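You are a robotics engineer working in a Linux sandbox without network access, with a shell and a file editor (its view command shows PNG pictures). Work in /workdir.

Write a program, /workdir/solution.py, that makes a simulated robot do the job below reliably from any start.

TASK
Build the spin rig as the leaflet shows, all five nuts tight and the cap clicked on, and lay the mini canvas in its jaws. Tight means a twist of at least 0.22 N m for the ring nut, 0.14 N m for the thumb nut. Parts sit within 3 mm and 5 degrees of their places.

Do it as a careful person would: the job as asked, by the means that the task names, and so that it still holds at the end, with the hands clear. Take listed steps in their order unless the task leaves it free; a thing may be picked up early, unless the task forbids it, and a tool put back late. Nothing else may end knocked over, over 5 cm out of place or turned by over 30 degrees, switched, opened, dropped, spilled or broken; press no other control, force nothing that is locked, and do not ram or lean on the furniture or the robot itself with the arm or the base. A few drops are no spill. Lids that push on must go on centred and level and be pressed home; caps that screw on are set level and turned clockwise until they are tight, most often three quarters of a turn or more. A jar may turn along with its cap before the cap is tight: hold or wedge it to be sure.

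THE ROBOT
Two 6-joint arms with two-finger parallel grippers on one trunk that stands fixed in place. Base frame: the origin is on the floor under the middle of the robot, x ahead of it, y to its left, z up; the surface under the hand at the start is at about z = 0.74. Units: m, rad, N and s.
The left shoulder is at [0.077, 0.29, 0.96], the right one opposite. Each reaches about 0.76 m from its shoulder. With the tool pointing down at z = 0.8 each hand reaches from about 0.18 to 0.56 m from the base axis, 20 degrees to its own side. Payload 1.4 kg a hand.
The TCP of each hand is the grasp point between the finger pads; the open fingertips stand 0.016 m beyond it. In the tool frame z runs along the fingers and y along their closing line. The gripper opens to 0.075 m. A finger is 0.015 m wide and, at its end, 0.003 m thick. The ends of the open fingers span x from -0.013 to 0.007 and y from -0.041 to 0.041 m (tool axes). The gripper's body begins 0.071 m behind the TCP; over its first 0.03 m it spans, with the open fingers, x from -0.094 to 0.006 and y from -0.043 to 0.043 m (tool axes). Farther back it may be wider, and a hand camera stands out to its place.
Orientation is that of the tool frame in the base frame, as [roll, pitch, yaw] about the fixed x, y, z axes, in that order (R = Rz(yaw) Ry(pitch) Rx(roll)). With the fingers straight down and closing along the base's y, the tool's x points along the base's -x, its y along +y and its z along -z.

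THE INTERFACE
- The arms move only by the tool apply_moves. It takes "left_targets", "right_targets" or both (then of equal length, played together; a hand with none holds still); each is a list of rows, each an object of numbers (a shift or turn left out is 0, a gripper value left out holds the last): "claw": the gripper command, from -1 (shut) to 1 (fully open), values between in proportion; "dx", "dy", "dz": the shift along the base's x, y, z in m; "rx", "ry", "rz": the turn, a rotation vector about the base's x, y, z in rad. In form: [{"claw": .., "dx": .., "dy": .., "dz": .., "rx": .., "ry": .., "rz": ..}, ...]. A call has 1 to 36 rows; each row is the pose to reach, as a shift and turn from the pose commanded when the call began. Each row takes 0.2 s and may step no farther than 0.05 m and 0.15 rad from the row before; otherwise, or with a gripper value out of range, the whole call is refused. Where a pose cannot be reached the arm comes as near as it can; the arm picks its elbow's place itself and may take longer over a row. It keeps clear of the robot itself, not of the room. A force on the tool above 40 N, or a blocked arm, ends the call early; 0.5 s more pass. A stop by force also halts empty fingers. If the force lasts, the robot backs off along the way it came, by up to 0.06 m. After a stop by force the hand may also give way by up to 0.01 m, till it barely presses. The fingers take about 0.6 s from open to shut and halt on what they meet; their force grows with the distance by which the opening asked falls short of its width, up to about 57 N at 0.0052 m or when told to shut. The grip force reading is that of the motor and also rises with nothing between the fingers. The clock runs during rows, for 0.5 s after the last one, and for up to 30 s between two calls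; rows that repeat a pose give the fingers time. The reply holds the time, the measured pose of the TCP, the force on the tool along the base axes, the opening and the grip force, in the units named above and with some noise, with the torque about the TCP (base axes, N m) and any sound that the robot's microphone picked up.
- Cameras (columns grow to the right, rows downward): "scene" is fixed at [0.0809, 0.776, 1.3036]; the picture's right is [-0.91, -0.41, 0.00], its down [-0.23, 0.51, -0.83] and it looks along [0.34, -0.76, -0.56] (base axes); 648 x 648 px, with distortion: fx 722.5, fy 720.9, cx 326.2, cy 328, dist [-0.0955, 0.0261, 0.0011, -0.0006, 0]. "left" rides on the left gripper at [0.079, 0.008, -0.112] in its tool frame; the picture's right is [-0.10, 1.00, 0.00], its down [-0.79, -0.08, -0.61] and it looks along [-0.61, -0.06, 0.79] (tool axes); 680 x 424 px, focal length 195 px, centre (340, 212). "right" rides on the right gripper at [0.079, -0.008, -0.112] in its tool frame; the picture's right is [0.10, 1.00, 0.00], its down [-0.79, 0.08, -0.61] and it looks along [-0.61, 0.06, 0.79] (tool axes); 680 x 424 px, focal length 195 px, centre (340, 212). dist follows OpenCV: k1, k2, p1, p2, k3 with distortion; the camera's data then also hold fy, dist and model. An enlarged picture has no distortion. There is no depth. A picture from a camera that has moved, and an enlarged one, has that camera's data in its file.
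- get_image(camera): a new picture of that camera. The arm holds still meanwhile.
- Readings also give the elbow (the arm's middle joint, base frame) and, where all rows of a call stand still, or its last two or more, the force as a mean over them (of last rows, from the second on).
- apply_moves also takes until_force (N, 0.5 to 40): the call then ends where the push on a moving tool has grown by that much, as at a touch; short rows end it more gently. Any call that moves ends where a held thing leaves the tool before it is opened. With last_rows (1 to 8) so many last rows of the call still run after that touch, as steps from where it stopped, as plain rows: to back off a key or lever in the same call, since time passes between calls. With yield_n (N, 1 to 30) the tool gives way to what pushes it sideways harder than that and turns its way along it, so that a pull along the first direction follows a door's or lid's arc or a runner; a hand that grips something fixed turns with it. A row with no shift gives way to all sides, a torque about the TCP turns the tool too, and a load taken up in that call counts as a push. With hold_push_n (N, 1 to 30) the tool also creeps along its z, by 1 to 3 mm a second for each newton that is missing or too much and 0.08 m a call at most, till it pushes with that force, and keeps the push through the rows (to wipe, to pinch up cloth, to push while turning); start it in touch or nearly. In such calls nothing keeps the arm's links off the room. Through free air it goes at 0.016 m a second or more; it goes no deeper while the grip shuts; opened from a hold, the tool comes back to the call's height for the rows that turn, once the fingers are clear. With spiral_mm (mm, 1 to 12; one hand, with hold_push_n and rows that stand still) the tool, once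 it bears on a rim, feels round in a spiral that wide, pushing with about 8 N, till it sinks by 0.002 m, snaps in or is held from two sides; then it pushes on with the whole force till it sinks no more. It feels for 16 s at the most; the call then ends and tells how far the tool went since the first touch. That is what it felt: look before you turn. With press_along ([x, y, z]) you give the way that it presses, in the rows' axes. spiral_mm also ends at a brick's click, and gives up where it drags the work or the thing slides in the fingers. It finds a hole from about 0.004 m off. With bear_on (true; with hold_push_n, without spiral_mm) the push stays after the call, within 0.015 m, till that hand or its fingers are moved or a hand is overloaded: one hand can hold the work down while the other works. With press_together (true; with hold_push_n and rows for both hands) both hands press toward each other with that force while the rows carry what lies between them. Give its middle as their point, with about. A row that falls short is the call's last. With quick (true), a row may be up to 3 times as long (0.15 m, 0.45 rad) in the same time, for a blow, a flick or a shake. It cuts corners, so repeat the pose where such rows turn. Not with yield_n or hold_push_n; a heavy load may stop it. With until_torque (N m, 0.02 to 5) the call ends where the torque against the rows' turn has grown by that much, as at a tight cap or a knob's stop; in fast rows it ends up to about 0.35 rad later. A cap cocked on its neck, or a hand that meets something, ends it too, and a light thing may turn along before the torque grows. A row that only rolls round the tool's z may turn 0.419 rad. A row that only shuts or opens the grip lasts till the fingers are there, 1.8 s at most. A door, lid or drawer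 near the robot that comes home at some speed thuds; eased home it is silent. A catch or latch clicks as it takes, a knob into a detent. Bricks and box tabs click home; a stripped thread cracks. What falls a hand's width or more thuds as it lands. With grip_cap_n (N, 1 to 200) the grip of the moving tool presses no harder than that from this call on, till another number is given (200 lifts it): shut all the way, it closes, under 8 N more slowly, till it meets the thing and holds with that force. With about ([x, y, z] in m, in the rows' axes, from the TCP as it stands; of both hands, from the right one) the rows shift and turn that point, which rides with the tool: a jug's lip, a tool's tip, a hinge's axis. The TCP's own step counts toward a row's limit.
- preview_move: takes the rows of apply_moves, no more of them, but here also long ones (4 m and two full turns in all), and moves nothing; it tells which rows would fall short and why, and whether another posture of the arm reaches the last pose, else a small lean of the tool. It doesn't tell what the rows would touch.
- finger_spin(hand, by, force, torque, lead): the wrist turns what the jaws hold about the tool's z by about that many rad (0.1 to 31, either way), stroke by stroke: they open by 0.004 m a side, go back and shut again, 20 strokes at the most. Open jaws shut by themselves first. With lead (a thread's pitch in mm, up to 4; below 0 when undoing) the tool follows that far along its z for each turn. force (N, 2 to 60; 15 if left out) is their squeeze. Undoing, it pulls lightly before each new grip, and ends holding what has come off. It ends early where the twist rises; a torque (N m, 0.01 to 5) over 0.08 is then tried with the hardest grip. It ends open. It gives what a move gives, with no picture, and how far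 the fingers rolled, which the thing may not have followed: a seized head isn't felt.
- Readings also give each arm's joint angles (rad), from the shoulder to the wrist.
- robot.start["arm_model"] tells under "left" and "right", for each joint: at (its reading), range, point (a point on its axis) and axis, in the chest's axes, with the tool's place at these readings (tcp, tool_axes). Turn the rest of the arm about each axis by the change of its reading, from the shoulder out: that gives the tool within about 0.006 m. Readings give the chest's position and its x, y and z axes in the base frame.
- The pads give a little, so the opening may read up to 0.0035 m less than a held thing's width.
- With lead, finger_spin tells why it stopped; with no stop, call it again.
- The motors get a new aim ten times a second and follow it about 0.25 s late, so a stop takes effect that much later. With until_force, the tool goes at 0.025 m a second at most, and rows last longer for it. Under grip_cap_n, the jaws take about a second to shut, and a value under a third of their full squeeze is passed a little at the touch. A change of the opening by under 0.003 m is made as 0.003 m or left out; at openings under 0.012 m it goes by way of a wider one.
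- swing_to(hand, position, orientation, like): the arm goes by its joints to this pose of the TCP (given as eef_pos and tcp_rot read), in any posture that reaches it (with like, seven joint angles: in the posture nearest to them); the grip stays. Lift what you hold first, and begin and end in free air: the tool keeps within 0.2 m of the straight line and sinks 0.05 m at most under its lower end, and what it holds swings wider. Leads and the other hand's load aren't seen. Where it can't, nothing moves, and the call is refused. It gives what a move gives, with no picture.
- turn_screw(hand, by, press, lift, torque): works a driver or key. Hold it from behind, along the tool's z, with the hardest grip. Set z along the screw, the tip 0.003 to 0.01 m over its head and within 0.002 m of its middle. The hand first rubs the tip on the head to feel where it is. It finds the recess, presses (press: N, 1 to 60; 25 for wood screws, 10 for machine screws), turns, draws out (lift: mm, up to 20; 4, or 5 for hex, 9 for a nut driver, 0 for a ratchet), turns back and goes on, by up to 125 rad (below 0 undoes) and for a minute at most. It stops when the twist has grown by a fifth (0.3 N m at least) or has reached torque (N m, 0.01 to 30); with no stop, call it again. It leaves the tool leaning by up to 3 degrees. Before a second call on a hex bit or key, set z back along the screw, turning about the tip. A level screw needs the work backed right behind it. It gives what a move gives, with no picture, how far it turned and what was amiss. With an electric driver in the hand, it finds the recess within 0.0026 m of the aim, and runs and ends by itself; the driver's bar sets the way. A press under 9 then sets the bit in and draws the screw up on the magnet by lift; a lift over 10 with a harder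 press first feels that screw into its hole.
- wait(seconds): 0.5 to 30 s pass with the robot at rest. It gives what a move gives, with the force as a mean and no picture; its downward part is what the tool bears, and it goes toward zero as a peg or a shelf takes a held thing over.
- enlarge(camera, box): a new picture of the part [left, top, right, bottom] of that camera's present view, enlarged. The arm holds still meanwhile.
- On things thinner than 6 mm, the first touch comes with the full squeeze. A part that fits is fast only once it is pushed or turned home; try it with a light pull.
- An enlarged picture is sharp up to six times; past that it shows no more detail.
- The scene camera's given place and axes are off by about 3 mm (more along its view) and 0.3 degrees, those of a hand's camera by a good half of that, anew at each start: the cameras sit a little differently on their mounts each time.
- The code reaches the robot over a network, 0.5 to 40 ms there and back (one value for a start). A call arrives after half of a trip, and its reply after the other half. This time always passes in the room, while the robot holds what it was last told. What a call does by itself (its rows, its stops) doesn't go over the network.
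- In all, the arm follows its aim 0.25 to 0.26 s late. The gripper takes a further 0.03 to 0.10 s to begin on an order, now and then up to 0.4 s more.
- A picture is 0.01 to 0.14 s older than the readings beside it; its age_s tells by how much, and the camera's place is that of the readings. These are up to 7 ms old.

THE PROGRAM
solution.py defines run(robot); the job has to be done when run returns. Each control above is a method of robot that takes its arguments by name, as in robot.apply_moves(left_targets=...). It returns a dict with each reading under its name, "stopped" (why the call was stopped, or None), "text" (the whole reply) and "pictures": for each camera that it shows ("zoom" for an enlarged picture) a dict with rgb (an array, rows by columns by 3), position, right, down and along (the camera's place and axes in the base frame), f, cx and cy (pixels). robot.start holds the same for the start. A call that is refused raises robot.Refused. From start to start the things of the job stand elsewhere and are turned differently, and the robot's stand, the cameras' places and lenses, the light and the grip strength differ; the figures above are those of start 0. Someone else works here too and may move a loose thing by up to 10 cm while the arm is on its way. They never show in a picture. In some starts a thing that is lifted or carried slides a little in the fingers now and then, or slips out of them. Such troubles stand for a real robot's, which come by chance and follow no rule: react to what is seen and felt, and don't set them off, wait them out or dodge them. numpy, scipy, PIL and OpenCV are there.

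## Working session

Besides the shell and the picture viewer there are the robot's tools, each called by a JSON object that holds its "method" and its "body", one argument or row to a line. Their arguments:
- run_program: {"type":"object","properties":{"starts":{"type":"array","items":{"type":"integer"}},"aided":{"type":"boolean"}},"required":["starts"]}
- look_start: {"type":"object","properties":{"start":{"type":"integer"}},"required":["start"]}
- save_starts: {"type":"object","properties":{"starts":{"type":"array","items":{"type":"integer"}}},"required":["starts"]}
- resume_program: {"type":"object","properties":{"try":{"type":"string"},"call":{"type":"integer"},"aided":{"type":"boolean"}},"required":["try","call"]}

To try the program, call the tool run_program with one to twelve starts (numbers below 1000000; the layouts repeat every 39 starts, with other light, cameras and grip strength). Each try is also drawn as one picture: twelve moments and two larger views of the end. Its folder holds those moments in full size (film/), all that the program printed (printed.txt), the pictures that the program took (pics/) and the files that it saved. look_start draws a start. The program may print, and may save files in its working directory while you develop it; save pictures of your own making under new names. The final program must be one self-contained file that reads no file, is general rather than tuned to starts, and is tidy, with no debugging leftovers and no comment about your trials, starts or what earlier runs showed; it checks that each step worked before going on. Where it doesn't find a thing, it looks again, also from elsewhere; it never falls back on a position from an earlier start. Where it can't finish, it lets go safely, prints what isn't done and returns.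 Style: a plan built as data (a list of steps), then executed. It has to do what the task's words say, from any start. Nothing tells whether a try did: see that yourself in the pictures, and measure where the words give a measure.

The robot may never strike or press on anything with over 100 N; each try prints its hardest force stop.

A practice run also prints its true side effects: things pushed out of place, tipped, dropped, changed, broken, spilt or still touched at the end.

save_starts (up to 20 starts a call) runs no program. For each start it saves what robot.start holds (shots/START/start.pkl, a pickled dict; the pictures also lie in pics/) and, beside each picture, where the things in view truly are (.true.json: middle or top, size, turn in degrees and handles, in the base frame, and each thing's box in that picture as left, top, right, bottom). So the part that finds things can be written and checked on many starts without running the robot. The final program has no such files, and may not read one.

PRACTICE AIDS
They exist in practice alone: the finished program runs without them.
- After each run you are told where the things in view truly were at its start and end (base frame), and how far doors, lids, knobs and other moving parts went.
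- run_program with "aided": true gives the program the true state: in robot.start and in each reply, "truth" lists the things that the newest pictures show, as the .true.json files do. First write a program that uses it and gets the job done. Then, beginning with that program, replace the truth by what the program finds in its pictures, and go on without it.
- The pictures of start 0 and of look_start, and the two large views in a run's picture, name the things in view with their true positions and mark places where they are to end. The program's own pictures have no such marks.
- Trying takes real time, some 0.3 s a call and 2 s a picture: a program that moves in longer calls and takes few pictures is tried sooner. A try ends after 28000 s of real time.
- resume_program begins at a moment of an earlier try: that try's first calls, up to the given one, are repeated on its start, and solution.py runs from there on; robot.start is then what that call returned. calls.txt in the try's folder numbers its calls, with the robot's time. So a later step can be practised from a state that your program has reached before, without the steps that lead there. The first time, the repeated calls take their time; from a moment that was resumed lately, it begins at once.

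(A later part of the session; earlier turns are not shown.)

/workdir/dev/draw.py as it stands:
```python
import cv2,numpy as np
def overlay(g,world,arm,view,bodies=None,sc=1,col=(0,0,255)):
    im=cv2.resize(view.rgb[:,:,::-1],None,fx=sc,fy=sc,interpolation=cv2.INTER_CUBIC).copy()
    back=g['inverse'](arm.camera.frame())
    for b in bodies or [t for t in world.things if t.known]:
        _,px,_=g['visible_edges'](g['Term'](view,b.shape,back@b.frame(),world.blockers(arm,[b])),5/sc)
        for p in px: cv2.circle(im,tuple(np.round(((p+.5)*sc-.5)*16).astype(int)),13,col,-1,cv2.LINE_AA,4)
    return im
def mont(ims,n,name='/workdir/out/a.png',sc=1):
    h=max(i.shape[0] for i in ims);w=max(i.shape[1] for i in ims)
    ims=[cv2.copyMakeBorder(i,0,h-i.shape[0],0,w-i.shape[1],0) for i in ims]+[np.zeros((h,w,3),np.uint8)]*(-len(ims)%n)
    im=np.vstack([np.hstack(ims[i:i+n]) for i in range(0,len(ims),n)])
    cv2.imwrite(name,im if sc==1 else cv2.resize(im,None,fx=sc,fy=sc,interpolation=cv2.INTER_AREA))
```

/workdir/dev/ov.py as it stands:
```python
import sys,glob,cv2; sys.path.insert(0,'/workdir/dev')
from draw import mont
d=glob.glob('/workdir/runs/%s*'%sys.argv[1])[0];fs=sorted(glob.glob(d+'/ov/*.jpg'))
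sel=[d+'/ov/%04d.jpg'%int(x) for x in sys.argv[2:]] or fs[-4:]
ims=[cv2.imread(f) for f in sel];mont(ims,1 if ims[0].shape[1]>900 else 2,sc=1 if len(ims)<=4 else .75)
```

{"method": "run_program", "body": {
  "starts": [9,10,11,12,13,14,15,16,17,18,19,39],
  "aided": true
}}

```text
start 9: the program ran to its end; ended at 1488 s after 1074 calls; force stops 0; side effects: none; picture: runs/059_start9/film.png
truly, at the start (base frame, m): round rig base middle [0.392, -0.085, 0.786], turned -15.0 degrees; bearing washer middle [0.249, -0.238, 0.753], turned 82.0 degrees; bearing washer middle [0.225, -0.351, 0.754], turned 77.0 degrees; ball cage middle [0.239, -0.305, 0.754], turned 83.0 degrees; splash sleeve middle [0.422, -0.263, 0.757], turned 92.0 degrees; bronze bush middle [0.299, -0.328, 0.759], turned 144.0 degrees; rig hub middle [0.38, -0.354, 0.76], turned -102.0 degrees; lower cross bar middle [0.409, 0.11, 0.753], turned -17.0 degrees; upper cross bar middle [0.433, 0.195, 0.753], turned -25.0 degrees; wide clamp washer middle [0.213, -0.402, 0.754], turned 77.0 degrees; canvas jaw middle [0.515, -0.314, 0.76], turned 139.0 degrees; canvas jaw middle [0.554, -0.439, 0.76], turned -72.0 degrees; canvas jaw middle [0.538, -0.203, 0.76], turned -61.0 degrees; canvas jaw middle [0.445, -0.455, 0.76], turned 72.0 degrees; mini canvas middle [0.758, 0.14, 0.795], turned -74.0 degrees; ring nut middle [0.347, -0.231, 0.746], turned 124.0 degrees
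truly, at the end (base frame, m): round rig base middle [0.392, -0.085, 0.786], turned -15.0 degrees; splash sleeve middle [0.391, -0.085, 0.768], turned 108.0 degrees; rig hub middle [0.391, -0.085, 0.806], turned 58.0 degrees; lower cross bar middle [0.391, -0.084, 0.807], turned 59.0 degrees; upper cross bar middle [0.391, -0.084, 0.807], turned 148.0 degrees; wide clamp washer middle [0.391, -0.084, 0.806], turned -164.0 degrees; canvas jaw middle [0.438, -0.005, 0.824], turned 59.0 degrees; canvas jaw middle [0.313, -0.035, 0.824], turned 147.0 degrees; canvas jaw middle [0.344, -0.163, 0.824], turned -121.0 degrees; canvas jaw middle [0.469, -0.134, 0.824], turned -29.0 degrees; mini canvas middle [0.758, 0.14, 0.795], turned -74.0 degrees; ring nut middle [0.391, -0.085, 0.814], turned -3.0 degrees; spindle cap middle [0.392, -0.085, 0.832], turned -157.0 degrees; thumb nut middle [0.582, -0.056, 0.745], turned -38.0 degrees; thumb nut middle [0.334, -0.181, 0.815], turned 63.0 degrees; thumb nut middle [0.648, 0.2, 0.745], turned 144.0 degrees
slip on (bearing washer): the right arm was stopped on its way
screw on (thumb nut): the thumb nut is not between the fingers as it should be
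screw on (thumb nut): the thumb nut is not between the fingers as it should be
screw on (thumb nut): the thumb nut is not between the fingers as it should be
screw on (thumb nut): the thumb nut is not between the fingers as it should be
screw on (thumb nut): the thumb nut is not between the fingers as it should be
screw on (thumb nut): the thumb nut is not between the fingers as it should be
screw on (thumb nut): the thumb nut is not between the fingers as it should be
screw on (thumb nut): the thumb nut is not between the fingers as it should be
Not done: screw on (thumb nut); screw on (thumb nut); lay in (canvas)

start 10: the program ran to its end; ended at 2980 s after 1663 calls; force stops 0; side effects: none; picture: runs/059_start10/film.png
truly, at the start (base frame, m): round rig base middle [0.327, 0.12, 0.786], turned 12.0 degrees; bearing washer middle [0.216, -0.079, 0.752], turned 92.0 degrees; bearing washer middle [0.24, -0.194, 0.754], turned 94.0 degrees; ball cage middle [0.247, -0.146, 0.754], turned 94.0 degrees; splash sleeve middle [0.411, -0.011, 0.757], turned -13.0 degrees; bronze bush middle [0.398, -0.186, 0.759], turned 132.0 degrees; rig hub middle [0.519, -0.074, 0.76], turned -174.0 degrees; lower cross bar middle [0.369, 0.265, 0.753], turned -171.0 degrees; upper cross bar middle [0.354, 0.416, 0.753], turned 1.0 degrees; wide clamp washer middle [0.244, -0.247, 0.754], turned 94.0 degrees; canvas jaw middle [0.482, 0.158, 0.76], turned -6.0 degrees; canvas jaw middle [0.514, 0.04, 0.76], turned -139.0 degrees; canvas jaw middle [0.586, -0.212, 0.76], turned -6.0 degrees; canvas jaw middle [0.316, -0.04, 0.76], turned 44.0 degrees; mini canvas middle [0.566, 0.441, 0.795], turned -61.0 degrees; ring nut middle [0.49, -0.239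, 0.746], turned 148.0 degrees
truly, at the end (base frame, m): round rig base middle [0.328, 0.12, 0.786], turned 12.0 degrees; rig hub middle [0.327, 0.12, 0.806], turned -19.0 degrees; lower cross bar middle [0.326, 0.12, 0.807], turned -18.0 degrees; upper cross bar middle [0.326, 0.12, 0.807], turned 73.0 degrees; wide clamp washer middle [0.326, 0.12, 0.806], turned 42.0 degrees; canvas jaw middle [0.3, 0.032, 0.824], turned -106.0 degrees; canvas jaw middle [0.353, 0.208, 0.824], turned 72.0 degrees; canvas jaw middle [0.239, 0.149, 0.824], turned 165.0 degrees; canvas jaw middle [0.414, 0.091, 0.824], turned -15.0 degrees; mini canvas middle [0.566, 0.442, 0.795], turned -60.0 degrees; ring nut middle [0.327, 0.12, 0.814], turned -92.0 degrees; spindle cap middle [0.328, 0.12, 0.832], turned 71.0 degrees; thumb nut middle [0.294, 0.012, 0.815], turned -7.0 degrees; thumb nut middle [0.219, 0.155, 0.815], turned -160.0 degrees; thumb nut middle [0.434, 0.085, 0.815], turned 132.0 degrees
slip on (ball cage): the ball cage is not on the rig
slip on (jaw): the jaw does not go down onto its seat
slip on (jaw): the jaw does not go down onto its seat
screw on (thumb nut): the thumb nut cannot be brought to its seat
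screw on (thumb nut): the thumb nut cannot be brought to its seat
screw on (thumb nut): the thumb nut cannot be brought to its seat
screw on (thumb nut): the thumb nut cannot be brought to its seat
screw on (thumb nut): the thumb nut cannot be brought to its seat
screw on (thumb nut): the thumb nut cannot be brought to its seat
screw on (thumb nut): the thumb nut cannot be brought to its seat
screw on (thumb nut): the thumb nut cannot be brought to its seat
Not done: screw on (thumb nut); lay in (canvas)

start 11: the program ran to its end; ended at 1069 s after 574 calls; force stops 0; side effects: none; picture: runs/059_start11/film.png
truly, at the start (base frame, m): round rig base middle [0.427, 0.133, 0.786], turned 108.0 degrees; bearing washer middle [0.32, -0.133, 0.754], turned 100.0 degrees; bearing washer middle [0.338, -0.23, 0.754], turned 100.0 degrees; ball cage middle [0.341, -0.182, 0.755], turned 98.0 degrees; splash sleeve middle [0.505, -0.291, 0.757], turned -79.0 degrees; bronze bush middle [0.556, -0.157, 0.759], turned -91.0 degrees; rig hub middle [0.42, -0.024, 0.76], turned -147.0 degrees; lower cross bar middle [0.366, 0.264, 0.753], turned 9.0 degrees; upper cross bar middle [0.357, 0.337, 0.753], turned 20.0 degrees; wide clamp washer middle [0.356, -0.287, 0.754], turned 98.0 degrees; canvas jaw middle [0.567, 0.027, 0.76], turned -175.0 degrees; canvas jaw middle [0.555, -0.051, 0.76], turned -176.0 degrees; canvas jaw middle [0.486, -0.219, 0.76], turned 139.0 degrees; canvas jaw middle [0.63, -0.139, 0.76], turned -58.0 degrees; mini canvas middle [0.573, 0.433, 0.795], turned -81.0 degrees; ring nut middle [0.762, -0.247, 0.746], turned -98.0 degrees
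truly, at the end (base frame, m): round rig base middle [0.427, 0.133, 0.786], turned 108.0 degrees; splash sleeve middle [0.427, 0.132, 0.768], turned -4.0 degrees; bronze bush middle [0.427, 0.132, 0.805], turned -66.0 degrees; rig hub middle [0.427, 0.132, 0.805], turned -126.0 degrees; lower cross bar middle [0.427, 0.131, 0.807], turned 53.0 degrees; upper cross bar middle [0.427, 0.131, 0.807], turned -37.0 degrees; wide clamp washer middle [0.428, 0.132, 0.806], turned 104.0 degrees; canvas jaw middle [0.306, -0.025, 0.76], turned 120.0 degrees; canvas jaw middle [0.555, -0.051, 0.76], turned -176.0 degrees; canvas jaw middle [0.486, -0.219, 0.76], turned 139.0 degrees; canvas jaw middle [0.63, -0.139, 0.76], turned -58.0 degrees; mini canvas middle [0.573, 0.433, 0.795], turned -81.0 degrees; ring nut middle [0.762, -0.247, 0.746], turned -98.0 degrees; spindle cap middle [0.296, 0.062, 0.745], turned 156.0 degrees; thumb nut middle [0.459, 0.503, 0.745], turned 63.0 degrees; thumb nut middle [0.326, 0.417, 0.745], turned 149.0 degrees
screw on (ring nut): the ring nut cannot be brought to its seat
screw on (ring nut): the ring nut cannot be brought to its seat
screw on (ring nut): the ring nut cannot be brought to its seat
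screw on (ring nut): the ring nut cannot be brought to its seat
screw on (ring nut): the ring nut cannot be brought to its seat
screw on (ring nut): the ring nut cannot be brought to its seat
screw on (ring nut): the ring nut cannot be brought to its seat
screw on (ring nut): the ring nut cannot be brought to its seat
Not done: screw on (ring nut); click on (cap); slip on (jaw); slip on (jaw); slip on (jaw); slip on (jaw); screw on (thumb nut); screw on (thumb nut); screw on (thumb nut); screw on (thumb nut); lay in (canvas)

start 12: the program ran to its end; ended at 1946 s after 1427 calls; force stops 0; side effects: none; picture: runs/059_start12/film.png
truly, at the start (base frame, m): round rig base middle [0.385, 0.05, 0.786], turned -25.0 degrees; bearing washer middle [0.312, -0.193, 0.754], turned 92.0 degrees; bearing washer middle [0.308, -0.303, 0.754], turned 91.0 degrees; ball cage middle [0.306, -0.253, 0.755], turned 94.0 degrees; splash sleeve middle [0.669, -0.339, 0.757], turned -109.0 degrees; bronze bush middle [0.584, -0.28, 0.759], turned -125.0 degrees; rig hub middle [0.46, -0.301, 0.76], turned -72.0 degrees; lower cross bar middle [0.368, 0.206, 0.753], turned 1.0 degrees; upper cross bar middle [0.379, 0.262, 0.753], turned 5.0 degrees; wide clamp washer middle [0.314, -0.359, 0.754], turned 94.0 degrees; canvas jaw middle [0.578, -0.115, 0.76], turned 11.0 degrees; canvas jaw middle [0.556, -0.024, 0.76], turned 59.0 degrees; canvas jaw middle [0.59, -0.199, 0.76], turned -137.0 degrees; canvas jaw middle [0.396, -0.134, 0.76], turned -163.0 degrees; mini canvas middle [0.629, 0.302, 0.795], turned -70.0 degrees; ring nut middle [0.508, -0.21, 0.746], turned 164.0 degrees
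truly, at the end (base frame, m): round rig base middle [0.385, 0.05, 0.786], turned -25.0 degrees; splash sleeve middle [0.385, 0.05, 0.768], turned -49.0 degrees; rig hub middle [0.385, 0.05, 0.806], turned -109.0 degrees; lower cross bar middle [0.385, 0.05, 0.807], turned -108.0 degrees; upper cross bar middle [0.385, 0.05, 0.807], turned 164.0 degrees; wide clamp washer middle [0.385, 0.051, 0.806], turned -6.0 degrees; canvas jaw middle [0.474, 0.024, 0.824], turned -18.0 degrees; canvas jaw middle [0.357, -0.038, 0.824], turned -105.0 degrees; canvas jaw middle [0.413, 0.138, 0.824], turned 73.0 degrees; canvas jaw middle [0.297, 0.076, 0.824], turned 167.0 degrees; mini canvas middle [0.386, 0.05, 0.841], turned -108.0 degrees; ring nut middle [0.385, 0.05, 0.814], turned 172.0 degrees; spindle cap middle [0.385, 0.05, 0.832], turned -30.0 degrees; thumb nut middle [0.351, -0.058, 0.815], turned -152.0 degrees; thumb nut middle [0.493, 0.018, 0.815], turned 113.0 degrees; thumb nut middle [0.419, 0.157, 0.815], turned 102.0 degrees
click on (cap): the cap was not where it had been
click on (cap): the cap was not where it had been
The spin rig is built and the canvas lies in its jaws.

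start 13: the program ran to its end; ended at 1707 s after 727 calls; force stops 0; side effects: none; picture: runs/059_start13/film.png
truly, at the start (base frame, m): round rig base middle [0.372, 0.085, 0.786], turned -78.0 degrees; bearing washer middle [0.344, -0.186, 0.754], turned 99.0 degrees; bearing washer middle [0.359, -0.294, 0.754], turned 102.0 degrees; ball cage middle [0.344, -0.244, 0.755], turned 102.0 degrees; splash sleeve middle [0.406, -0.126, 0.757], turned 26.0 degrees; bronze bush middle [0.513, -0.023, 0.759], turned 60.0 degrees; rig hub middle [0.586, -0.208, 0.76], turned 72.0 degrees; lower cross bar middle [0.444, 0.225, 0.753], turned 15.0 degrees; upper cross bar middle [0.317, 0.313, 0.753], turned 27.0 degrees; wide clamp washer middle [0.37, -0.346, 0.754], turned 102.0 degrees; canvas jaw middle [0.533, 0.094, 0.76], turned -45.0 degrees; canvas jaw middle [0.571, -0.018, 0.76], turned -45.0 degrees; canvas jaw middle [0.516, -0.341, 0.76], turned 67.0 degrees; canvas jaw middle [0.418, -0.044, 0.76], turned -168.0 degrees; mini canvas middle [0.572, 0.351, 0.795], turned -78.0 degrees; ring nut middle [0.431, -0.242, 0.746], turned -26.0 degrees
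truly, at the end (base frame, m): round rig base middle [0.372, 0.085, 0.786], turned -78.0 degrees; splash sleeve middle [0.372, 0.085, 0.768], turned 57.0 degrees; bronze bush middle [0.372, 0.085, 0.805], turned 116.0 degrees; rig hub middle [0.372, 0.086, 0.806], turned 115.0 degrees; lower cross bar middle [0.487, 0.143, 0.757], turned -39.0 degrees; upper cross bar middle [0.317, 0.313, 0.753], turned 27.0 degrees; wide clamp washer middle [0.37, -0.346, 0.754], turned 102.0 degrees; canvas jaw middle [0.559, 0.122, 0.76], turned -48.0 degrees; canvas jaw middle [0.571, -0.018, 0.76], turned -45.0 degrees; canvas jaw middle [0.516, -0.341, 0.76], turned 67.0 degrees; canvas jaw middle [0.418, -0.044, 0.76], turned -168.0 degrees; mini canvas middle [0.572, 0.351, 0.795], turned -78.0 degrees; ring nut middle [0.431, -0.242, 0.746], turned -26.0 degrees; spindle cap middle [0.502, -0.147, 0.745], turned -103.0 degrees; thumb nut middle [0.459, 0.397, 0.745], turned -14.0 degrees; thumb nut middle [0.452, 0.439, 0.745], turned 177.0 degrees
slip on (lower bar): the lower bar is not on the rig
slip on (lower bar): no lower bar was found
slip on (lower bar): no lower bar was found
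slip on (lower bar): no lower bar was found
slip on (lower bar): no lower bar was found
slip on (lower bar): no lower bar was found
slip on (lower bar): no lower bar was found
slip on (lower bar): no lower bar was found
Not done: slip on (lower bar); slip on (upper bar); slip on (wide washer); screw on (ring nut); click on (cap); slip on (jaw); slip on (jaw); slip on (jaw); slip on (jaw); screw on (thumb nut); screw on (thumb nut); screw on (thumb nut); screw on (thumb nut); lay in (canvas)

start 14: the program ran to its end; ended at 597 s after 408 calls; force stops 0; side effects: none; picture: runs/059_start14/film.png
truly, at the start (base frame, m): round rig base middle [0.479, 0.044, 0.786], turned 75.0 degrees; bearing washer middle [0.292, -0.089, 0.754], turned 64.0 degrees; bearing washer middle [0.26, -0.187, 0.754], turned 76.0 degrees; ball cage middle [0.273, -0.139, 0.755], turned 74.0 degrees; splash sleeve middle [0.587, -0.293, 0.757], turned 1.0 degrees; bronze bush middle [0.29, 0.013, 0.759], turned -140.0 degrees; rig hub middle [0.42, -0.233, 0.76], turned -118.0 degrees; lower cross bar middle [0.554, 0.253, 0.753], turned 162.0 degrees; upper cross bar middle [0.485, 0.333, 0.753], turned -14.0 degrees; wide clamp washer middle [0.247, -0.239, 0.754], turned 76.0 degrees; canvas jaw middle [0.46, -0.15, 0.76], turned 49.0 degrees; canvas jaw middle [0.574, -0.047, 0.76], turned 85.0 degrees; canvas jaw middle [0.666, -0.33, 0.76], turned -14.0 degrees; canvas jaw middle [0.439, -0.066, 0.76], turned 166.0 degrees; mini canvas middle [0.747, 0.323, 0.795], turned -104.0 degrees; ring nut middle [0.365, -0.3, 0.746], turned 160.0 degrees
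truly, at the end (base frame, m): round rig base middle [0.479, 0.044, 0.786], turned 75.0 degrees; splash sleeve middle [0.479, 0.044, 0.768], turned 17.0 degrees; bronze bush middle [0.479, 0.045, 0.805], turned -114.0 degrees; rig hub middle [0.479, 0.045, 0.805], turned -91.0 degrees; lower cross bar middle [0.48, 0.045, 0.807], turned 89.0 degrees; upper cross bar middle [0.48, 0.046, 0.807], turned 0.0 degrees; wide clamp washer middle [0.48, 0.046, 0.806], turned 118.0 degrees; canvas jaw middle [0.46, -0.15, 0.76], turned 49.0 degrees; canvas jaw middle [0.574, -0.047, 0.76], turned 85.0 degrees; canvas jaw middle [0.666, -0.33, 0.76], turned -14.0 degrees; canvas jaw middle [0.439, -0.066, 0.76], turned 166.0 degrees; mini canvas middle [0.747, 0.323, 0.795], turned -104.0 degrees; ring nut middle [0.479, 0.045, 0.818], turned -157.0 degrees; spindle cap middle [0.29, 0.092, 0.745], turned 49.0 degrees; thumb nut middle [0.406, 0.465, 0.745], turned -158.0 degrees; thumb nut middle [0.627, 0.446, 0.745], turned -94.0 degrees
screw on (ring nut): the ring nut cannot be turned where it is
screw on (ring nut): the ring nut cannot be turned where it is
screw on (ring nut): the ring nut cannot be turned where it is
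screw on (ring nut): the ring nut cannot be turned where it is
screw on (ring nut): the ring nut cannot be turned where it is
screw on (ring nut): the ring nut cannot be turned where it is
screw on (ring nut): the ring nut cannot be turned where it is
screw on (ring nut): the ring nut cannot be turned where it is
Not done: screw on (ring nut); click on (cap); slip on (jaw); slip on (jaw); slip on (jaw); slip on (jaw); screw on (thumb nut); screw on (thumb nut); screw on (thumb nut); screw on (thumb nut); lay in (canvas)

start 15: the program ran to its end; ended at 1955 s after 1464 calls; force stops 0; side effects: none; picture: runs/059_start15/film.png
truly, at the start (base frame, m): round rig base middle [0.426, 0.119, 0.786], turned 99.0 degrees; bearing washer middle [0.363, -0.119, 0.754], turned 93.0 degrees; bearing washer middle [0.375, -0.218, 0.754], turned 98.0 degrees; ball cage middle [0.358, -0.171, 0.755], turned 103.0 degrees; splash sleeve middle [0.467, 0.001, 0.757], turned 3.0 degrees; bronze bush middle [0.456, -0.139, 0.759], turned 56.0 degrees; rig hub middle [0.529, -0.195, 0.76], turned -117.0 degrees; lower cross bar middle [0.406, 0.282, 0.753], turned -175.0 degrees; upper cross bar middle [0.397, 0.345, 0.753], turned 8.0 degrees; wide clamp washer middle [0.383, -0.271, 0.754], turned 98.0 degrees; canvas jaw middle [0.589, 0.265, 0.76], turned -124.0 degrees; canvas jaw middle [0.331, -0.026, 0.76], turned -62.0 degrees; canvas jaw middle [0.658, -0.215, 0.76], turned 7.0 degrees; canvas jaw middle [0.532, -0.073, 0.76], turned -46.0 degrees; mini canvas middle [0.659, 0.419, 0.795], turned -65.0 degrees; ring nut middle [0.579, 0.115, 0.746], turned 139.0 degrees
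truly, at the end (base frame, m): round rig base middle [0.426, 0.12, 0.786], turned 99.0 degrees; splash sleeve middle [0.427, 0.12, 0.768], turned 2.0 degrees; rig hub middle [0.427, 0.119, 0.806], turned -28.0 degrees; lower cross bar middle [0.427, 0.119, 0.807], turned 154.0 degrees; upper cross bar middle [0.427, 0.119, 0.807], turned 62.0 degrees; wide clamp washer middle [0.427, 0.119, 0.806], turned 174.0 degrees; canvas jaw middle [0.344, 0.16, 0.824], turned 153.0 degrees; canvas jaw middle [0.384, 0.038, 0.824], turned -115.0 degrees; canvas jaw middle [0.47, 0.2, 0.824], turned 65.0 degrees; canvas jaw middle [0.509, 0.078, 0.824], turned -23.0 degrees; mini canvas middle [0.427, 0.119, 0.841], turned -116.0 degrees; ring nut middle [0.427, 0.119, 0.814], turned 180.0 degrees; spindle cap middle [0.426, 0.12, 0.832], turned -127.0 degrees; thumb nut middle [0.479, 0.219, 0.815], turned 112.0 degrees; thumb nut middle [0.528, 0.069, 0.815], turned 68.0 degrees; thumb nut middle [0.326, 0.169, 0.815], turned 19.0 degrees
screw on (thumb nut): the fingers did not get round the thumb nut
The spin rig is built and the canvas lies in its jaws.

start 16: the program ran to its end; ended at 2548 s after 1873 calls; force stops 0; side effects: none; picture: runs/059_start16/film.png
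truly, at the start (base frame, m): round rig base middle [0.492, -0.127, 0.786], turned 164.0 degrees; bearing washer middle [0.256, -0.281, 0.754], turned 82.0 degrees; bearing washer middle [0.234, -0.384, 0.754], turned 81.0 degrees; ball cage middle [0.243, -0.329, 0.755], turned 76.0 degrees; splash sleeve middle [0.351, -0.057, 0.757], turned 111.0 degrees; bronze bush middle [0.441, -0.241, 0.759], turned 70.0 degrees; rig hub middle [0.304, -0.424, 0.76], turned 89.0 degrees; lower cross bar middle [0.397, 0.074, 0.753], turned -9.0 degrees; upper cross bar middle [0.419, 0.142, 0.753], turned -19.0 degrees; wide clamp washer middle [0.226, -0.437, 0.754], turned 81.0 degrees; canvas jaw middle [0.423, -0.286, 0.76], turned -37.0 degrees; canvas jaw middle [0.334, -0.215, 0.76], turned 90.0 degrees; canvas jaw middle [0.514, -0.361, 0.76], turned -169.0 degrees; canvas jaw middle [0.631, -0.474, 0.76], turned 89.0 degrees; mini canvas middle [0.666, 0.197, 0.795], turned -111.0 degrees; ring nut middle [0.394, -0.48, 0.746], turned 124.0 degrees
truly, at the end (base frame, m): round rig base middle [0.49, -0.128, 0.786], turned 163.0 degrees; splash sleeve middle [0.491, -0.128, 0.768], turned 64.0 degrees; rig hub middle [0.49, -0.127, 0.805], turned -82.0 degrees; lower cross bar middle [0.49, -0.126, 0.807], turned -81.0 degrees; upper cross bar middle [0.49, -0.126, 0.807], turned -172.0 degrees; wide clamp washer middle [0.491, -0.126, 0.806], turned 78.0 degrees; canvas jaw middle [0.398, -0.139, 0.824], turned -172.0 degrees; canvas jaw middle [0.476, -0.035, 0.824], turned 99.0 degrees; canvas jaw middle [0.582, -0.113, 0.824], turned 8.0 degrees; canvas jaw middle [0.504, -0.217, 0.824], turned -78.0 degrees; mini canvas middle [0.666, 0.197, 0.795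], turned -111.0 degrees; ring nut middle [0.49, -0.127, 0.814], turned -86.0 degrees; spindle cap middle [0.491, -0.128, 0.832], turned 156.0 degrees; thumb nut middle [0.508, -0.238, 0.815], turned 126.0 degrees; thumb nut middle [0.473, -0.015, 0.815], turned -72.0 degrees; thumb nut middle [0.602, -0.11, 0.815], turned 104.0 degrees
slip on (jaw): the jaw was not where it had been
screw on (thumb nut): the base was not found
screw on (thumb nut): the thumb nut does not lie on its seat
screw on (thumb nut): the right arm was stopped on its way
screw on (thumb nut): the right arm was stopped on its way
screw on (thumb nut): the right arm was stopped on its way
screw on (thumb nut): the right arm was stopped on its way
screw on (thumb nut): the right arm was stopped on its way
screw on (thumb nut): the right arm was stopped on its way
Not done: screw on (thumb nut); lay in (canvas)

start 17: the program ran to its end; ended at 2594 s after 1706 calls; force stops 0; side effects: none; picture: runs/059_start17/film.png
truly, at the start (base frame, m): round rig base middle [0.438, 0.037, 0.786], turned 83.0 degrees; bearing washer middle [0.303, -0.185, 0.753], turned 87.0 degrees; bearing washer middle [0.306, -0.297, 0.754], turned 94.0 degrees; ball cage middle [0.303, -0.244, 0.755], turned 94.0 degrees; splash sleeve middle [0.506, -0.168, 0.757], turned -87.0 degrees; bronze bush middle [0.584, -0.164, 0.759], turned -161.0 degrees; rig hub middle [0.382, -0.343, 0.76], turned 34.0 degrees; lower cross bar middle [0.245, -0.004, 0.753], turned -85.0 degrees; upper cross bar middle [0.416, 0.24, 0.753], turned -170.0 degrees; wide clamp washer middle [0.31, -0.35, 0.754], turned 94.0 degrees; canvas jaw middle [0.466, -0.364, 0.76], turned -75.0 degrees; canvas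 jaw middle [0.412, -0.106, 0.76], turned -122.0 degrees; canvas jaw middle [0.553, -0.319, 0.76], turned 10.0 degrees; canvas jaw middle [0.66, -0.272, 0.76], turned -61.0 degrees; mini canvas middle [0.594, 0.366, 0.795], turned -94.0 degrees; ring nut middle [0.465, -0.277, 0.746], turned -164.0 degrees
truly, at the end (base frame, m): round rig base middle [0.439, 0.037, 0.786], turned 83.0 degrees; splash sleeve middle [0.438, 0.037, 0.768], turned -58.0 degrees; rig hub middle [0.439, 0.038, 0.806], turned 40.0 degrees; lower cross bar middle [0.44, 0.038, 0.807], turned -139.0 degrees; upper cross bar middle [0.44, 0.038, 0.807], turned 129.0 degrees; wide clamp washer middle [0.439, 0.039, 0.806], turned 10.0 degrees; canvas jaw middle [0.37, -0.022, 0.824], turned -136.0 degrees; canvas jaw middle [0.51, 0.098, 0.824], turned 41.0 degrees; canvas jaw middle [0.381, 0.109, 0.824], turned 126.0 degrees; canvas jaw middle [0.498, -0.034, 0.824], turned -51.0 degrees; mini canvas middle [0.595, 0.367, 0.795], turned -93.0 degrees; ring nut middle [0.439, 0.038, 0.814], turned -115.0 degrees; spindle cap middle [0.439, 0.037, 0.832], turned 86.0 degrees; thumb nut middle [0.354, -0.036, 0.815], turned 171.0 degrees; thumb nut middle [0.526, 0.112, 0.815], turned 169.0 degrees; thumb nut middle [0.368, 0.125, 0.815], turned 12.0 degrees
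screw on (thumb nut): the thumb nut cannot be brought to its seat
screw on (thumb nut): the thumb nut cannot be brought to its seat
screw on (thumb nut): the thumb nut cannot be brought to its seat
screw on (thumb nut): no thumb nut was found
screw on (thumb nut): the thumb nut cannot be brought to its seat
screw on (thumb nut): the thumb nut cannot be brought to its seat
screw on (thumb nut): no thumb nut was found
screw on (thumb nut): the thumb nut cannot be brought to its seat
Not done: screw on (thumb nut); lay in (canvas)

start 18: the program ran to its end; ended at 2185 s after 1441 calls; force stops 0; side effects: none; picture: runs/059_start18/film.png
truly, at the start (base frame, m): round rig base middle [0.421, 0.106, 0.786], turned 98.0 degrees; bearing washer middle [0.325, -0.099, 0.753], turned 96.0 degrees; bearing washer middle [0.342, -0.211, 0.754], turned 98.0 degrees; ball cage middle [0.335, -0.158, 0.755], turned 98.0 degrees; splash sleeve middle [0.575, 0.118, 0.757], turned -86.0 degrees; bronze bush middle [0.423, -0.222, 0.759], turned -143.0 degrees; rig hub middle [0.627, -0.196, 0.76], turned -65.0 degrees; lower cross bar middle [0.365, 0.296, 0.753], turned 7.0 degrees; upper cross bar middle [0.319, 0.415, 0.753], turned -30.0 degrees; wide clamp washer middle [0.348, -0.263, 0.754], turned 98.0 degrees; canvas jaw middle [0.577, -0.074, 0.76], turned 177.0 degrees; canvas jaw middle [0.437, -0.039, 0.76], turned -150.0 degrees; canvas jaw middle [0.423, -0.132, 0.76], turned -163.0 degrees; canvas jaw middle [0.567, 0.006, 0.76], turned -64.0 degrees; mini canvas middle [0.586, 0.413, 0.795], turned -84.0 degrees; ring nut middle [0.508, -0.111, 0.746], turned -66.0 degrees
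truly, at the end (base frame, m): round rig base middle [0.421, 0.106, 0.786], turned 98.0 degrees; splash sleeve middle [0.421, 0.106, 0.768], turned -86.0 degrees; rig hub middle [0.421, 0.106, 0.806], turned -27.0 degrees; lower cross bar middle [0.422, 0.106, 0.807], turned -25.0 degrees; upper cross bar middle [0.422, 0.106, 0.807], turned 66.0 degrees; wide clamp washer middle [0.422, 0.105, 0.806], turned 156.0 degrees; canvas jaw middle [0.506, 0.067, 0.824], turned -26.0 degrees; canvas jaw middle [0.338, 0.145, 0.824], turned 155.0 degrees; canvas jaw middle [0.385, 0.021, 0.824], turned -110.0 degrees; canvas jaw middle [0.459, 0.19, 0.824], turned 68.0 degrees; mini canvas middle [0.586, 0.413, 0.795], turned -84.0 degrees; ring nut middle [0.421, 0.106, 0.814], turned -53.0 degrees; spindle cap middle [0.421, 0.106, 0.832], turned 2.0 degrees; thumb nut middle [0.594, 0.514, 0.745], turned -63.0 degrees; thumb nut middle [0.32, 0.154, 0.815], turned -84.0 degrees; thumb nut middle [0.467, 0.209, 0.815], turned 115.0 degrees
make room for rotor: the jaw was not where it had been
screw on (thumb nut): the thumb nut cannot be brought to its seat
screw on (thumb nut): the thumb nut cannot be brought to its seat
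screw on (thumb nut): the thumb nut cannot be brought to its seat
screw on (thumb nut): the thumb nut cannot be brought to its seat
screw on (thumb nut): the thumb nut cannot be brought to its seat
screw on (thumb nut): the thumb nut cannot be brought to its seat
screw on (thumb nut): the thumb nut cannot be brought to its seat
screw on (thumb nut): the thumb nut cannot be brought to its seat
Not done: screw on (thumb nut); lay in (canvas)

start 19: the program ran to its end; ended at 1948 s after 1413 calls; force stops 0; side effects: none; picture: runs/059_start19/film.png
truly, at the start (base frame, m): round rig base middle [0.368, -0.051, 0.786], turned -21.0 degrees; bearing washer middle [0.31, -0.194, 0.752], turned 95.0 degrees; bearing washer middle [0.322, -0.309, 0.754], turned 88.0 degrees; ball cage middle [0.318, -0.256, 0.755], turned 85.0 degrees; splash sleeve middle [0.469, 0.099, 0.757], turned -169.0 degrees; bronze bush middle [0.567, -0.358, 0.759], turned -83.0 degrees; rig hub middle [0.599, -0.278, 0.76], turned -90.0 degrees; lower cross bar middle [0.385, 0.19, 0.753], turned 0.0 degrees; upper cross bar middle [0.39, 0.253, 0.753], turned 2.0 degrees; wide clamp washer middle [0.325, -0.362, 0.754], turned 92.0 degrees; canvas jaw middle [0.657, -0.355, 0.76], turned -170.0 degrees; canvas jaw middle [0.592, -0.077, 0.76], turned -126.0 degrees; canvas jaw middle [0.528, -0.205, 0.76], turned -172.0 degrees; canvas jaw middle [0.449, -0.335, 0.76], turned 90.0 degrees; mini canvas middle [0.66, 0.33, 0.795], turned -50.0 degrees; ring nut middle [0.417, -0.226, 0.746], turned -18.0 degrees
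truly, at the end (base frame, m): round rig base middle [0.368, -0.051, 0.786], turned -21.0 degrees; splash sleeve middle [0.368, -0.05, 0.768], turned 177.0 degrees; rig hub middle [0.368, -0.051, 0.806], turned -22.0 degrees; lower cross bar middle [0.369, -0.051, 0.807], turned -21.0 degrees; upper cross bar middle [0.369, -0.051, 0.807], turned 68.0 degrees; wide clamp washer middle [0.369, -0.051, 0.806], turned 174.0 degrees; canvas jaw middle [0.403, 0.035, 0.824], turned 69.0 degrees; canvas jaw middle [0.455, -0.084, 0.824], turned -17.0 degrees; canvas jaw middle [0.334, -0.137, 0.824], turned -111.0 degrees; mini canvas middle [0.368, -0.05, 0.841], turned -111.0 degrees; ring nut middle [0.368, -0.051, 0.814], turned 16.0 degrees; spindle cap middle [0.368, -0.051, 0.832], turned -131.0 degrees; thumb nut middle [0.474, -0.09, 0.815], turned 109.0 degrees; thumb nut middle [0.327, -0.156, 0.815], turned -57.0 degrees; thumb nut middle [0.411, 0.054, 0.815], turned 68.0 degrees
The spin rig is built and the canvas lies in its jaws.

start 39: the program ran to its end; ended at 3086 s after 1789 calls; force stops 0; side effects: spin nut2 on the floor; picture: runs/059_start39/film.png
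truly, at the start (base frame, m): round rig base middle [0.348, 0.043, 0.786], turned -86.0 degrees; bearing washer middle [0.2, -0.21, 0.754], turned 88.0 degrees; bearing washer middle [0.182, -0.314, 0.754], turned 91.0 degrees; ball cage middle [0.198, -0.262, 0.755], turned 88.0 degrees; splash sleeve middle [0.475, -0.167, 0.757], turned -113.0 degrees; bronze bush middle [0.322, -0.219, 0.759], turned -28.0 degrees; rig hub middle [0.364, -0.298, 0.76], turned -64.0 degrees; lower cross bar middle [0.298, 0.187, 0.753], turned -5.0 degrees; upper cross bar middle [0.357, 0.268, 0.753], turned 5.0 degrees; wide clamp washer middle [0.194, -0.368, 0.754], turned 88.0 degrees; canvas jaw middle [0.354, -0.099, 0.76], turned -158.0 degrees; canvas jaw middle [0.198, -0.091, 0.76], turned -177.0 degrees; canvas jaw middle [0.498, -0.043, 0.76], turned -104.0 degrees; canvas jaw middle [0.327, -0.42, 0.76], turned 8.0 degrees; mini canvas middle [0.57, 0.267, 0.795], turned -110.0 degrees; ring nut middle [0.478, -0.4, 0.746], turned 48.0 degrees
truly, at the end (base frame, m): round rig base middle [0.348, 0.043, 0.786], turned -86.0 degrees; splash sleeve middle [0.348, 0.043, 0.768], turned -115.0 degrees; rig hub middle [0.348, 0.043, 0.805], turned 125.0 degrees; lower cross bar middle [0.348, 0.043, 0.807], turned 126.0 degrees; upper cross bar middle [0.348, 0.043, 0.807], turned 35.0 degrees; wide clamp washer middle [0.348, 0.043, 0.806], turned -40.0 degrees; canvas jaw middle [0.401, -0.032, 0.824], turned -51.0 degrees; canvas jaw middle [0.423, 0.097, 0.824], turned 34.0 degrees; canvas jaw middle [0.273, -0.011, 0.824], turned -143.0 degrees; canvas jaw middle [0.294, 0.118, 0.824], turned 126.0 degrees; mini canvas middle [0.57, 0.267, 0.795], turned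 -110.0 degrees; ring nut middle [0.348, 0.043, 0.814], turned -133.0 degrees; spindle cap middle [0.348, 0.043, 0.832], turned -113.0 degrees; thumb nut middle [0.44, 0.109, 0.815], turned 109.0 degrees; thumb nut middle [0.414, -0.049, 0.815], turned 168.0 degrees; thumb nut middle [0.282, 0.135, 0.815], turned -27.0 degrees
screw on (thumb nut): the thumb nut is not between the fingers as it should be
screw on (thumb nut): the thumb nut is not between the fingers as it should be
screw on (thumb nut): the thumb nut is not between the fingers as it should be
screw on (thumb nut): the thumb nut is not on the rig
screw on (thumb nut): the fingers did not get round the thumb nut
screw on (thumb nut): the thumb nut cannot be brought to its seat
screw on (thumb nut): the thumb nut cannot be brought to its seat
screw on (thumb nut): the thumb nut cannot be brought to its seat
screw on (thumb nut): the thumb nut cannot be brought to its seat
screw on (thumb nut): the thumb nut cannot be brought to its seat
screw on (thumb nut): the thumb nut cannot be brought to its seat
screw on (thumb nut): the thumb nut cannot be brought to its seat
screw on (thumb nut): the thumb nut cannot be brought to its seat
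Not done: screw on (thumb nut); lay in (canvas)
```

```bash
cd /workdir; awk 'NR%16==0' /tmp/guard.txt; tail -1 /tmp/guard.txt; cat dev/sum.py dev/l.py dev/st.py| head -80
```

```text
10 10:0 11:2 12:2 13:2 14:2 15:0 16:2 17:0 18:2 19:2 39:3 9:2 2675
18 10:3 11:5 12:7 13:5 14:6 15:5 16:7 17:4 18:6 19:6 39:7 9:6 2471
26 10:7 11:7 12:10 13:9 14:10 15:10 16:9 17:7 18:9 19:10 39:11 9:10 2512
34 10:10 11:10 12:11 13:9 14:12 15:12 16:12 17:10 18:10 19:12 39:12 9:12 2617
42 10:12 11:12 12:12 13:9 14:13E 15:12 16:12 17:12 18:12 19:12 39:12 9:12 2445
50 10:12 11:13E 12:12 13:10E 14:13E 15:17 16:12 17:12 18:12 19:15 39:15 9:17 1985
58 10:13 11:13E 12:16 13:10E 14:13E 15:18 16:15 17:13 18:14 19:18 39:18 9:18 2011
66 10:16 11:13E 12:18 13:10E 14:13E 15:19 16:18 17:18 18:18 19:18 39:18 9:19 2032
74 10:16 11:13E 12:19 13:10E 14:13E 15:19 16:18 17:18 18:18 19:19 39:18 9:19 1951
82 10:18 11:13E 12:19 13:10E 14:13E 15:20 16:19 17:19 18:19 19:20 39:18 9:21E 1805
90 10:18 11:13E 12:20 13:10E 14:13E 15:21 16:19 17:19 18:20 19:21 39:19 9:21E 1814
98 10:19 11:13E 12:20 13:10E 14:13E 15:21 16:20 17:20 18:20 19:21 39:19 9:21E 1824
106 10:20 11:13E 12:21 13:10E 14:13E 15:23E 16:20 17:21 18:21 19:23E 39:20 9:21E 1496
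114 10:20 11:13E 12:23E 13:10E 14:13E 15:23E 16:20 17:21 18:22E 19:23E 39:20 9:21E 1070
122 10:21 11:13E 12:23E 13:10E 14:13E 15:23E 16:21 17:22E 18:22E 19:23E 39:21 9:21E 929
130 10:21 11:13E 12:23E 13:10E 14:13E 15:23E 16:21 17:22E 18:22E 19:23E 39:21 9:21E 1023
138 10:22E 11:13E 12:23E 13:10E 14:13E 15:23E 16:21 17:22E 18:22E 19:23E 39:21 9:21E 821
146 10:22E 11:13E 12:23E 13:10E 14:13E 15:23E 16:21 17:22E 18:22E 19:23E 39:22E 9:21E 518
148 10:22E 11:13E 12:23E 13:10E 14:13E 15:23E 16:22E 17:22E 18:22E 19:23E 39:22E 9:21E 390
"""one line a start: steps with seconds, troubles"""
import sys,glob,re
for d in sorted(glob.glob('/workdir/runs/%s*'%sys.argv[1]),key=lambda d:int(re.search(r'start(\d+)',d).group(1))):
    try: L=open(d+'/log.txt').read().splitlines()
    except OSError: continue
    out=[];last=None;tr=[]
    for l in L:
        g=re.match(r'\[(\d+) (\d+)s c(\d+)\] (.*)',l)
        if not g: continue
        n,t,c,x=int(g[1]),int(g[2]),int(g[3]),g[4]
        if x.startswith(('STEP','END')):
            if last and t-last[1]>0: out.append('%s:%d'%(last[0],t-last[1]))
            last=(x.split()[1] if x.startswith('STEP') else '',t)
        if x.startswith(('TROUBLE','CRASH')):
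            x=re.sub(r"TROUBLE EXC \w+\('(.*)'\)",r'\1',x);a,_,b=x.partition(' @ ')
            tr.append('    [%d] s%s %s @ %s'%(n,last and last[0],a[:110],' '.join(b.split()[-4:])))
    print(d.split('/')[-1],'%ds %d calls cpu %d'%(t,n,c),' '.join(out) if len(sys.argv)<3 else 'last step %s'%out[-2:],'' if L[-1].endswith('END') else 'RUNNING')
    seen=set()
    for x in tr:
        k=x.split(']')[1]
        if k not in seen: print(x)
        seen.add(k)
"""l.py RUN from to [seecount]: compact log"""
import sys,glob,re
d=glob.glob('/workdir/runs/%s'%sys.argv[1])[0];a,b=int(sys.argv[2]),int(sys.argv[3]);k=int(sys.argv[4]) if len(sys.argv)>4 else 1;last=None;o=''
for l in open(d+'/log.txt'):
    g=re.match(r'\[(\d+) (\d+)s c(\d+)\] +(.*)',l)
    if not g or not a<=int(g[1])<=b: continue
    x=g[4]
    if x.startswith('see'): x=' '.join(x.split()[2:2+k])
    if x.startswith('bias'): x='b'+re.sub(r' gauge.*','',x[x.index('['):]).replace(' tilt ','t')
    if x.startswith('servo') and 'miss' in o[-90:] and last==g[1]: continue
    if x.startswith('REFIT'): x=re.sub(r'REFIT [a-z ]*','RF',x).replace('0.','.').replace(', ',',')
    x=re.sub(r'(\d\.\d\d)\d+',r'\1',x);x=re.sub(r' +',' ',x).replace('[ ','[').replace(' ]',']');x=re.sub(r'-?0\.(?=[ \]])','0',x)[:230]
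    if g[1]==last and x in o[-600:]: continue
    o+=('\n%s '%g[1] if g[1]!=last else ' ')+x;last=g[1]
print(o)
"""sweeps/wags/refits per step"""
import sys,glob,re
for d in sorted(glob.glob('/workdir/runs/%s*'%sys.argv[1]),key=lambda d:int(re.search(r'start(\d+)',d).group(1))):
    o=''
    for l in open(d+'/log.txt'):
        x=l.split(']',1)[1].split() if ']' in l else []
        if x: o+={'STEP':' %s:'%x[min(1,len(x)-1)],'swept':'s','wagged':'w','REFIT':'R','RIG?':'?','TROUBLE':'T','NEAR':'N','turn':'t','set':'d','dabbed':'b'}.get(x[0],'')
    print(d.split('start')[1],re.sub(r'(.)\1{3,}',lambda g:'%s%d'%(g[1],len(g[0])),re.sub(r' \d+:(?= |$)','',o))[:330])
```

```bash
cd /workdir; cp -r src src_059; python dev/sum.py 059; python dev/st.py 059
```

```text
059_start9 1488s 1074 calls cpu 191 0:50 2:98 3:55 4:46 5:39 6:40 7:49 9:53 10:40 11:49 12:155 13:67 14:38 15:36 16:39 17:40 18:260 19:218 20:107 21:9 
    [37] s2 the right arm was stopped on its way @ close_in:143 servo:72 glide:141 checked:118
    [989] s20 the thumb nut is not between the fingers as it should be @ carry_out:127 pick:184 grip:169 shut_on:164
059_start10 2980s 1663 calls cpu 508 0:217 2:82 3:135 4:41 5:45 6:39 7:60 9:51 10:68 11:45 12:186 13:47 14:41 15:42 16:288 17:48 18:207 19:179 20:247 21:886 22:26 
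    [129] s3 the ball cage is not on the rig @ slip_on:18 leave:165 check_seat:30
    [764] s16 the jaw does not go down onto its seat @ slip_on:17 sink:131 pass_below:123
    [859] s16 the jaw does not go down onto its seat @ slip_on:17 sink:132 pass_below:123
    [1387] s21 the thumb nut cannot be brought to its seat @ screw_on:25 slip_on:14 fetch:184
059_start11 1069s 574 calls cpu 262 0:125 2:73 3:48 4:43 5:83 6:42 7:83 8:31 9:40 10:49 11:45 12:384 13:23 
    [448] s12 the ring nut cannot be brought to its seat @ screw_on:25 slip_on:14 fetch:184
059_start12 1946s 1427 calls cpu 219 0:50 2:76 3:43 4:51 5:51 6:51 7:46 9:56 10:58 11:51 12:212 13:69 14:43 15:45 16:42 17:33 18:221 19:255 20:225 21:216 22:46 23:6 
    [529] s13 the cap was not where it had been @ carry_out:127 pick:182 approach:130 inspect:90
059_start13 1707s 727 calls cpu 296 0:57 2:77 3:48 4:51 5:54 6:47 7:47 9:1312 10:14 
    [290] s9 the lower bar is not on the rig @ slip_on:18 leave:165 check_seat:30
    [353] s9 no lower bar was found @ slip_on:14 fetch:172 best_errand:147 loose_things:136
059_start14 597s 408 calls cpu 152 0:50 2:78 3:42 4:56 5:53 6:50 7:43 9:56 10:47 11:42 12:44 13:36 
    [407] s12 the ring nut cannot be turned where it is @ screw_on:27 tighten:119 ready_to_spin:46
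059_start15 1955s 1464 calls cpu 271 0:119 2:74 3:58 4:47 5:43 6:40 7:45 9:51 10:47 11:44 12:163 13:50 14:37 15:41 16:45 17:78 18:222 19:285 20:212 21:211 22:38 23:5 
    [1024] s19 the fingers did not get round the thumb nut @ screw_on:27 tighten:129 roll_back:113 close_in:144
059_start16 2548s 1873 calls cpu 335 0:55 2:72 3:47 4:50 5:39 6:40 7:60 9:63 10:51 11:45 12:219 13:57 14:31 15:153 16:50 17:38 18:259 19:255 20:338 21:619 22:7 
    [644] s15 the jaw was not where it had been @ carry_out:127 pick:182 approach:130 inspect:90
    [1603] s21 the base was not found @ <lambda>:143 inspect:79 watch_rig:57 find_again:146
    [1607] s21 the thumb nut does not lie on its seat @ screw_on:27 tighten:122 check_seat:24
    [1787] s21 the right arm was stopped on its way @ screw_on:27 tighten:127 stroke:89 checked:118
059_start17 2594s 1706 calls cpu 410 0:211 2:81 3:42 4:49 5:54 6:43 7:55 9:48 10:47 11:41 12:245 13:49 14:34 15:46 16:35 17:72 18:248 19:259 20:273 21:653 22:9 
    [1502] s21 the thumb nut cannot be brought to its seat @ screw_on:25 slip_on:14 fetch:184
    [1564] s21 no thumb nut was found @ slip_on:14 fetch:172 best_errand:147 loose_things:136
059_start18 2185s 1441 calls cpu 373 0:56 2:76 3:48 4:45 5:49 6:54 7:56 8:71 9:74 10:76 11:41 12:177 13:62 14:39 15:46 16:50 17:67 18:260 19:214 20:226 21:380 22:18 
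    [308] s8 the jaw was not where it had been @ close_in:143 servo:64 <lambda>:143 inspect:90
    [1308] s21 the thumb nut cannot be brought to its seat @ screw_on:25 slip_on:14 fetch:184
059_start19 1948s 1413 calls cpu 241 0:50 2:72 3:46 4:49 5:42 6:56 7:49 9:62 10:48 11:38 12:193 13:47 14:42 15:42 16:62 17:72 18:226 19:223 20:203 21:241 22:77 23:8 
059_start39 3086s 1789 calls cpu 500 0:48 2:75 3:52 4:48 5:41 6:46 7:42 8:49 9:35 10:41 11:51 12:186 13:61 14:42 15:35 16:42 17:82 18:439 19:237 20:254 21:1156 22:24 
    [720] s18 the thumb nut is not between the fingers as it should be @ screw_on:27 tighten:127 stroke:87 shut_on:164
    [758] s18 the thumb nut is not on the rig @ screw_on:27 tighten:122 check_seat:30
    [913] s18 the fingers did not get round the thumb nut @ screw_on:27 tighten:129 roll_back:113 close_in:144
    [1477] s21 the thumb nut cannot be brought to its seat @ screw_on:25 slip_on:14 fetch:184
9  2:RTs 3:s 4:s 5:s 7:ss 10:b 11:s 13:ss 17:s 18:sbbsbb 19:t 20:T8
10  2:s 3:Ts 4:s 7:sss 10:sb4s 12:st 13:s 16:sbbsbbsbbsbbsbbTsbbssbbsbbsbbsbbsbbTd 17:s 20:st 21:T8
11  2:s 3:s 4:s 5:s6 7:s5 8:d 10:Rsbb 12:T8
12  2:s 3:s 5:s 6:s 7:ss 10:bbbs 11:s 12:st 13:NTNTs 14:s 15:s 16:s 19:sb 20:s 21:t
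13  2:s 3:s 4:s 5:sss 6:s 7:s 9:T8
14  2:s 3:s 4:s 7:s 10:sb 11:s 12:sT8
15  3:s 7:s 10:bbb 13:s 17:d 18:t 19:sbbsTt 20:t 21:?
16  2:s 3:s 4:ss 5:s 7:sss 9:sbb 10:b 12:s 13:ss 15:NNT 16:sb 17:R 18:st? 19:Rt 20:sbbsbbst? 21:st?8NTRT7
17  2:ss 3:N 4:ss 5:sss 7:ss 9:s 10:b 13:s 17:t 18:Rt 20:t 21:T8
18  4:s 5:s 7:ss 8:NT 9:sb 10:bbbsbbbs 12:st 13:ss 14:s 17:t 18:t 19:t 21:T8
19  2:s 3:s 4:s 5:s 6:Ns 7:s 9:s 10:bbb 12:st 15:ss 16:ts 17:ts 20:s 21:t 22:tRRs
39  2:s 3:s 4:s 5:s 6:s 8:d 10:s 11:s 12:st 13:s 14:s 17:tss 18:T5t 20:t 21:T8
```

```bash
cd /workdir; python dev/l.py 059_start9 974 1005 | cut -c1-200; python dev/l.py 059_start9 30 40 | cut -c1-300; python dev/ov.py 059_start9 981 982 988 1000
```

```text
975 twist [0.0, 0.0, 0.08, 0.1, 0.12, 0.16, 0.09, 0.14, 0.07, 0.03, 0.04, 0.08, 0.09, 0.12, 0.19, 0.16, 0.25, 0.24, 0.26, 0.28, 0.33]
978 jaw:0.82/227:7.4 TIGHT 6.41 -0.49 STEP 20 screw on (thumb nut) direct 1.16 0.0 approach thumb nut right cost 1.16 3
980 bar:0.99/182:1.3
981 nut:0.00/0:0.0
984 nut:0.00/0:0.0 servo [0.1 -0.1 1.7] tilt 0.2
986 nut:0.00/0:0.0 servo [-0.6 1.5 -0.7] tilt 0.1
988 nut:0.00/0:0.0 servo [0 -0.3 -0.8] tilt 0.2
989 shut 0.0 of 19.6 TROUBLE EXC Trouble('the thumb nut is not between the fingers as it should be') @ screw_on:25 slip_on:14 fetch:180 carry_out:127 pick:184 grip:169 shut_on:164
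991 direct 1.03 0.0 approach thumb nut right cost 1.04 3
994 bar:0.97/182:0.1
995 nut:0.00/0:0.0
998 nut:0.00/0:0.0 servo [1.2 0 0.2] tilt 0.1
1000 nut:0.00/0:0.0 servo [-0.5 -0.5 -1.6] tilt 0.1
1001 shut 0.0 of 19.6
1003 direct 1.03 0.0

32 board:0.90/210:1.6
33 washer:0.96/135:0.8
36 washer:0.72/155:0.9 RF[.74,.69,.95] [-.5 -1.4 1.5 -12.9 -5.5 147.7] servo [-12.7 -2.1 0] tilt 148.2
37 ! apply_moves {} right hand out of reach, approached as far as the arm can: row 24 (row 24: the arm would meet the robot's body; short by 0.0 m and 0.05 rad) TROUBLE EXC Trouble('the right arm was stopped on its way') @ slip_on:14 fetch:180 carry_out:127 pick:184 grip:168 reach_round:154 close_in
39 direct 0.89 0.0 approach bearing washer right cost 0.89 2[ WARN:0@0.014] global loadsave.cpp:275 findDecoder imread_('/workdir/runs/059_start9/ov/0982.jpg'): can't open/read file: check file path/integrity
Traceback (most recent call last):
  File "/workdir/dev/ov.py", line 5, in <module>
    ims=[cv2.imread(f) for f in sel];mont(ims,1 if ims[0].shape[1]>900 else 2,sc=1 if len(ims)<=4 else .75)
                                     ~~~~^^^^^^^^^^^^^^^^^^^^^^^^^^^^^^^^^^^^^^^^^^^^^^^^^^^^^^^^^^^^^^^^^^
  File "/workdir/dev/draw.py", line 10, in mont
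    h=max(i.shape[0] for i in ims);w=max(i.shape[1] for i in ims)
  File "/workdir/dev/draw.py", line 10, in <genexpr>
    h=max(i.shape[0] for i in ims);w=max(i.shape[1] for i in ims)
          ^^^^^^^
AttributeError: 'NoneType' object has no attribute 'shape'
```

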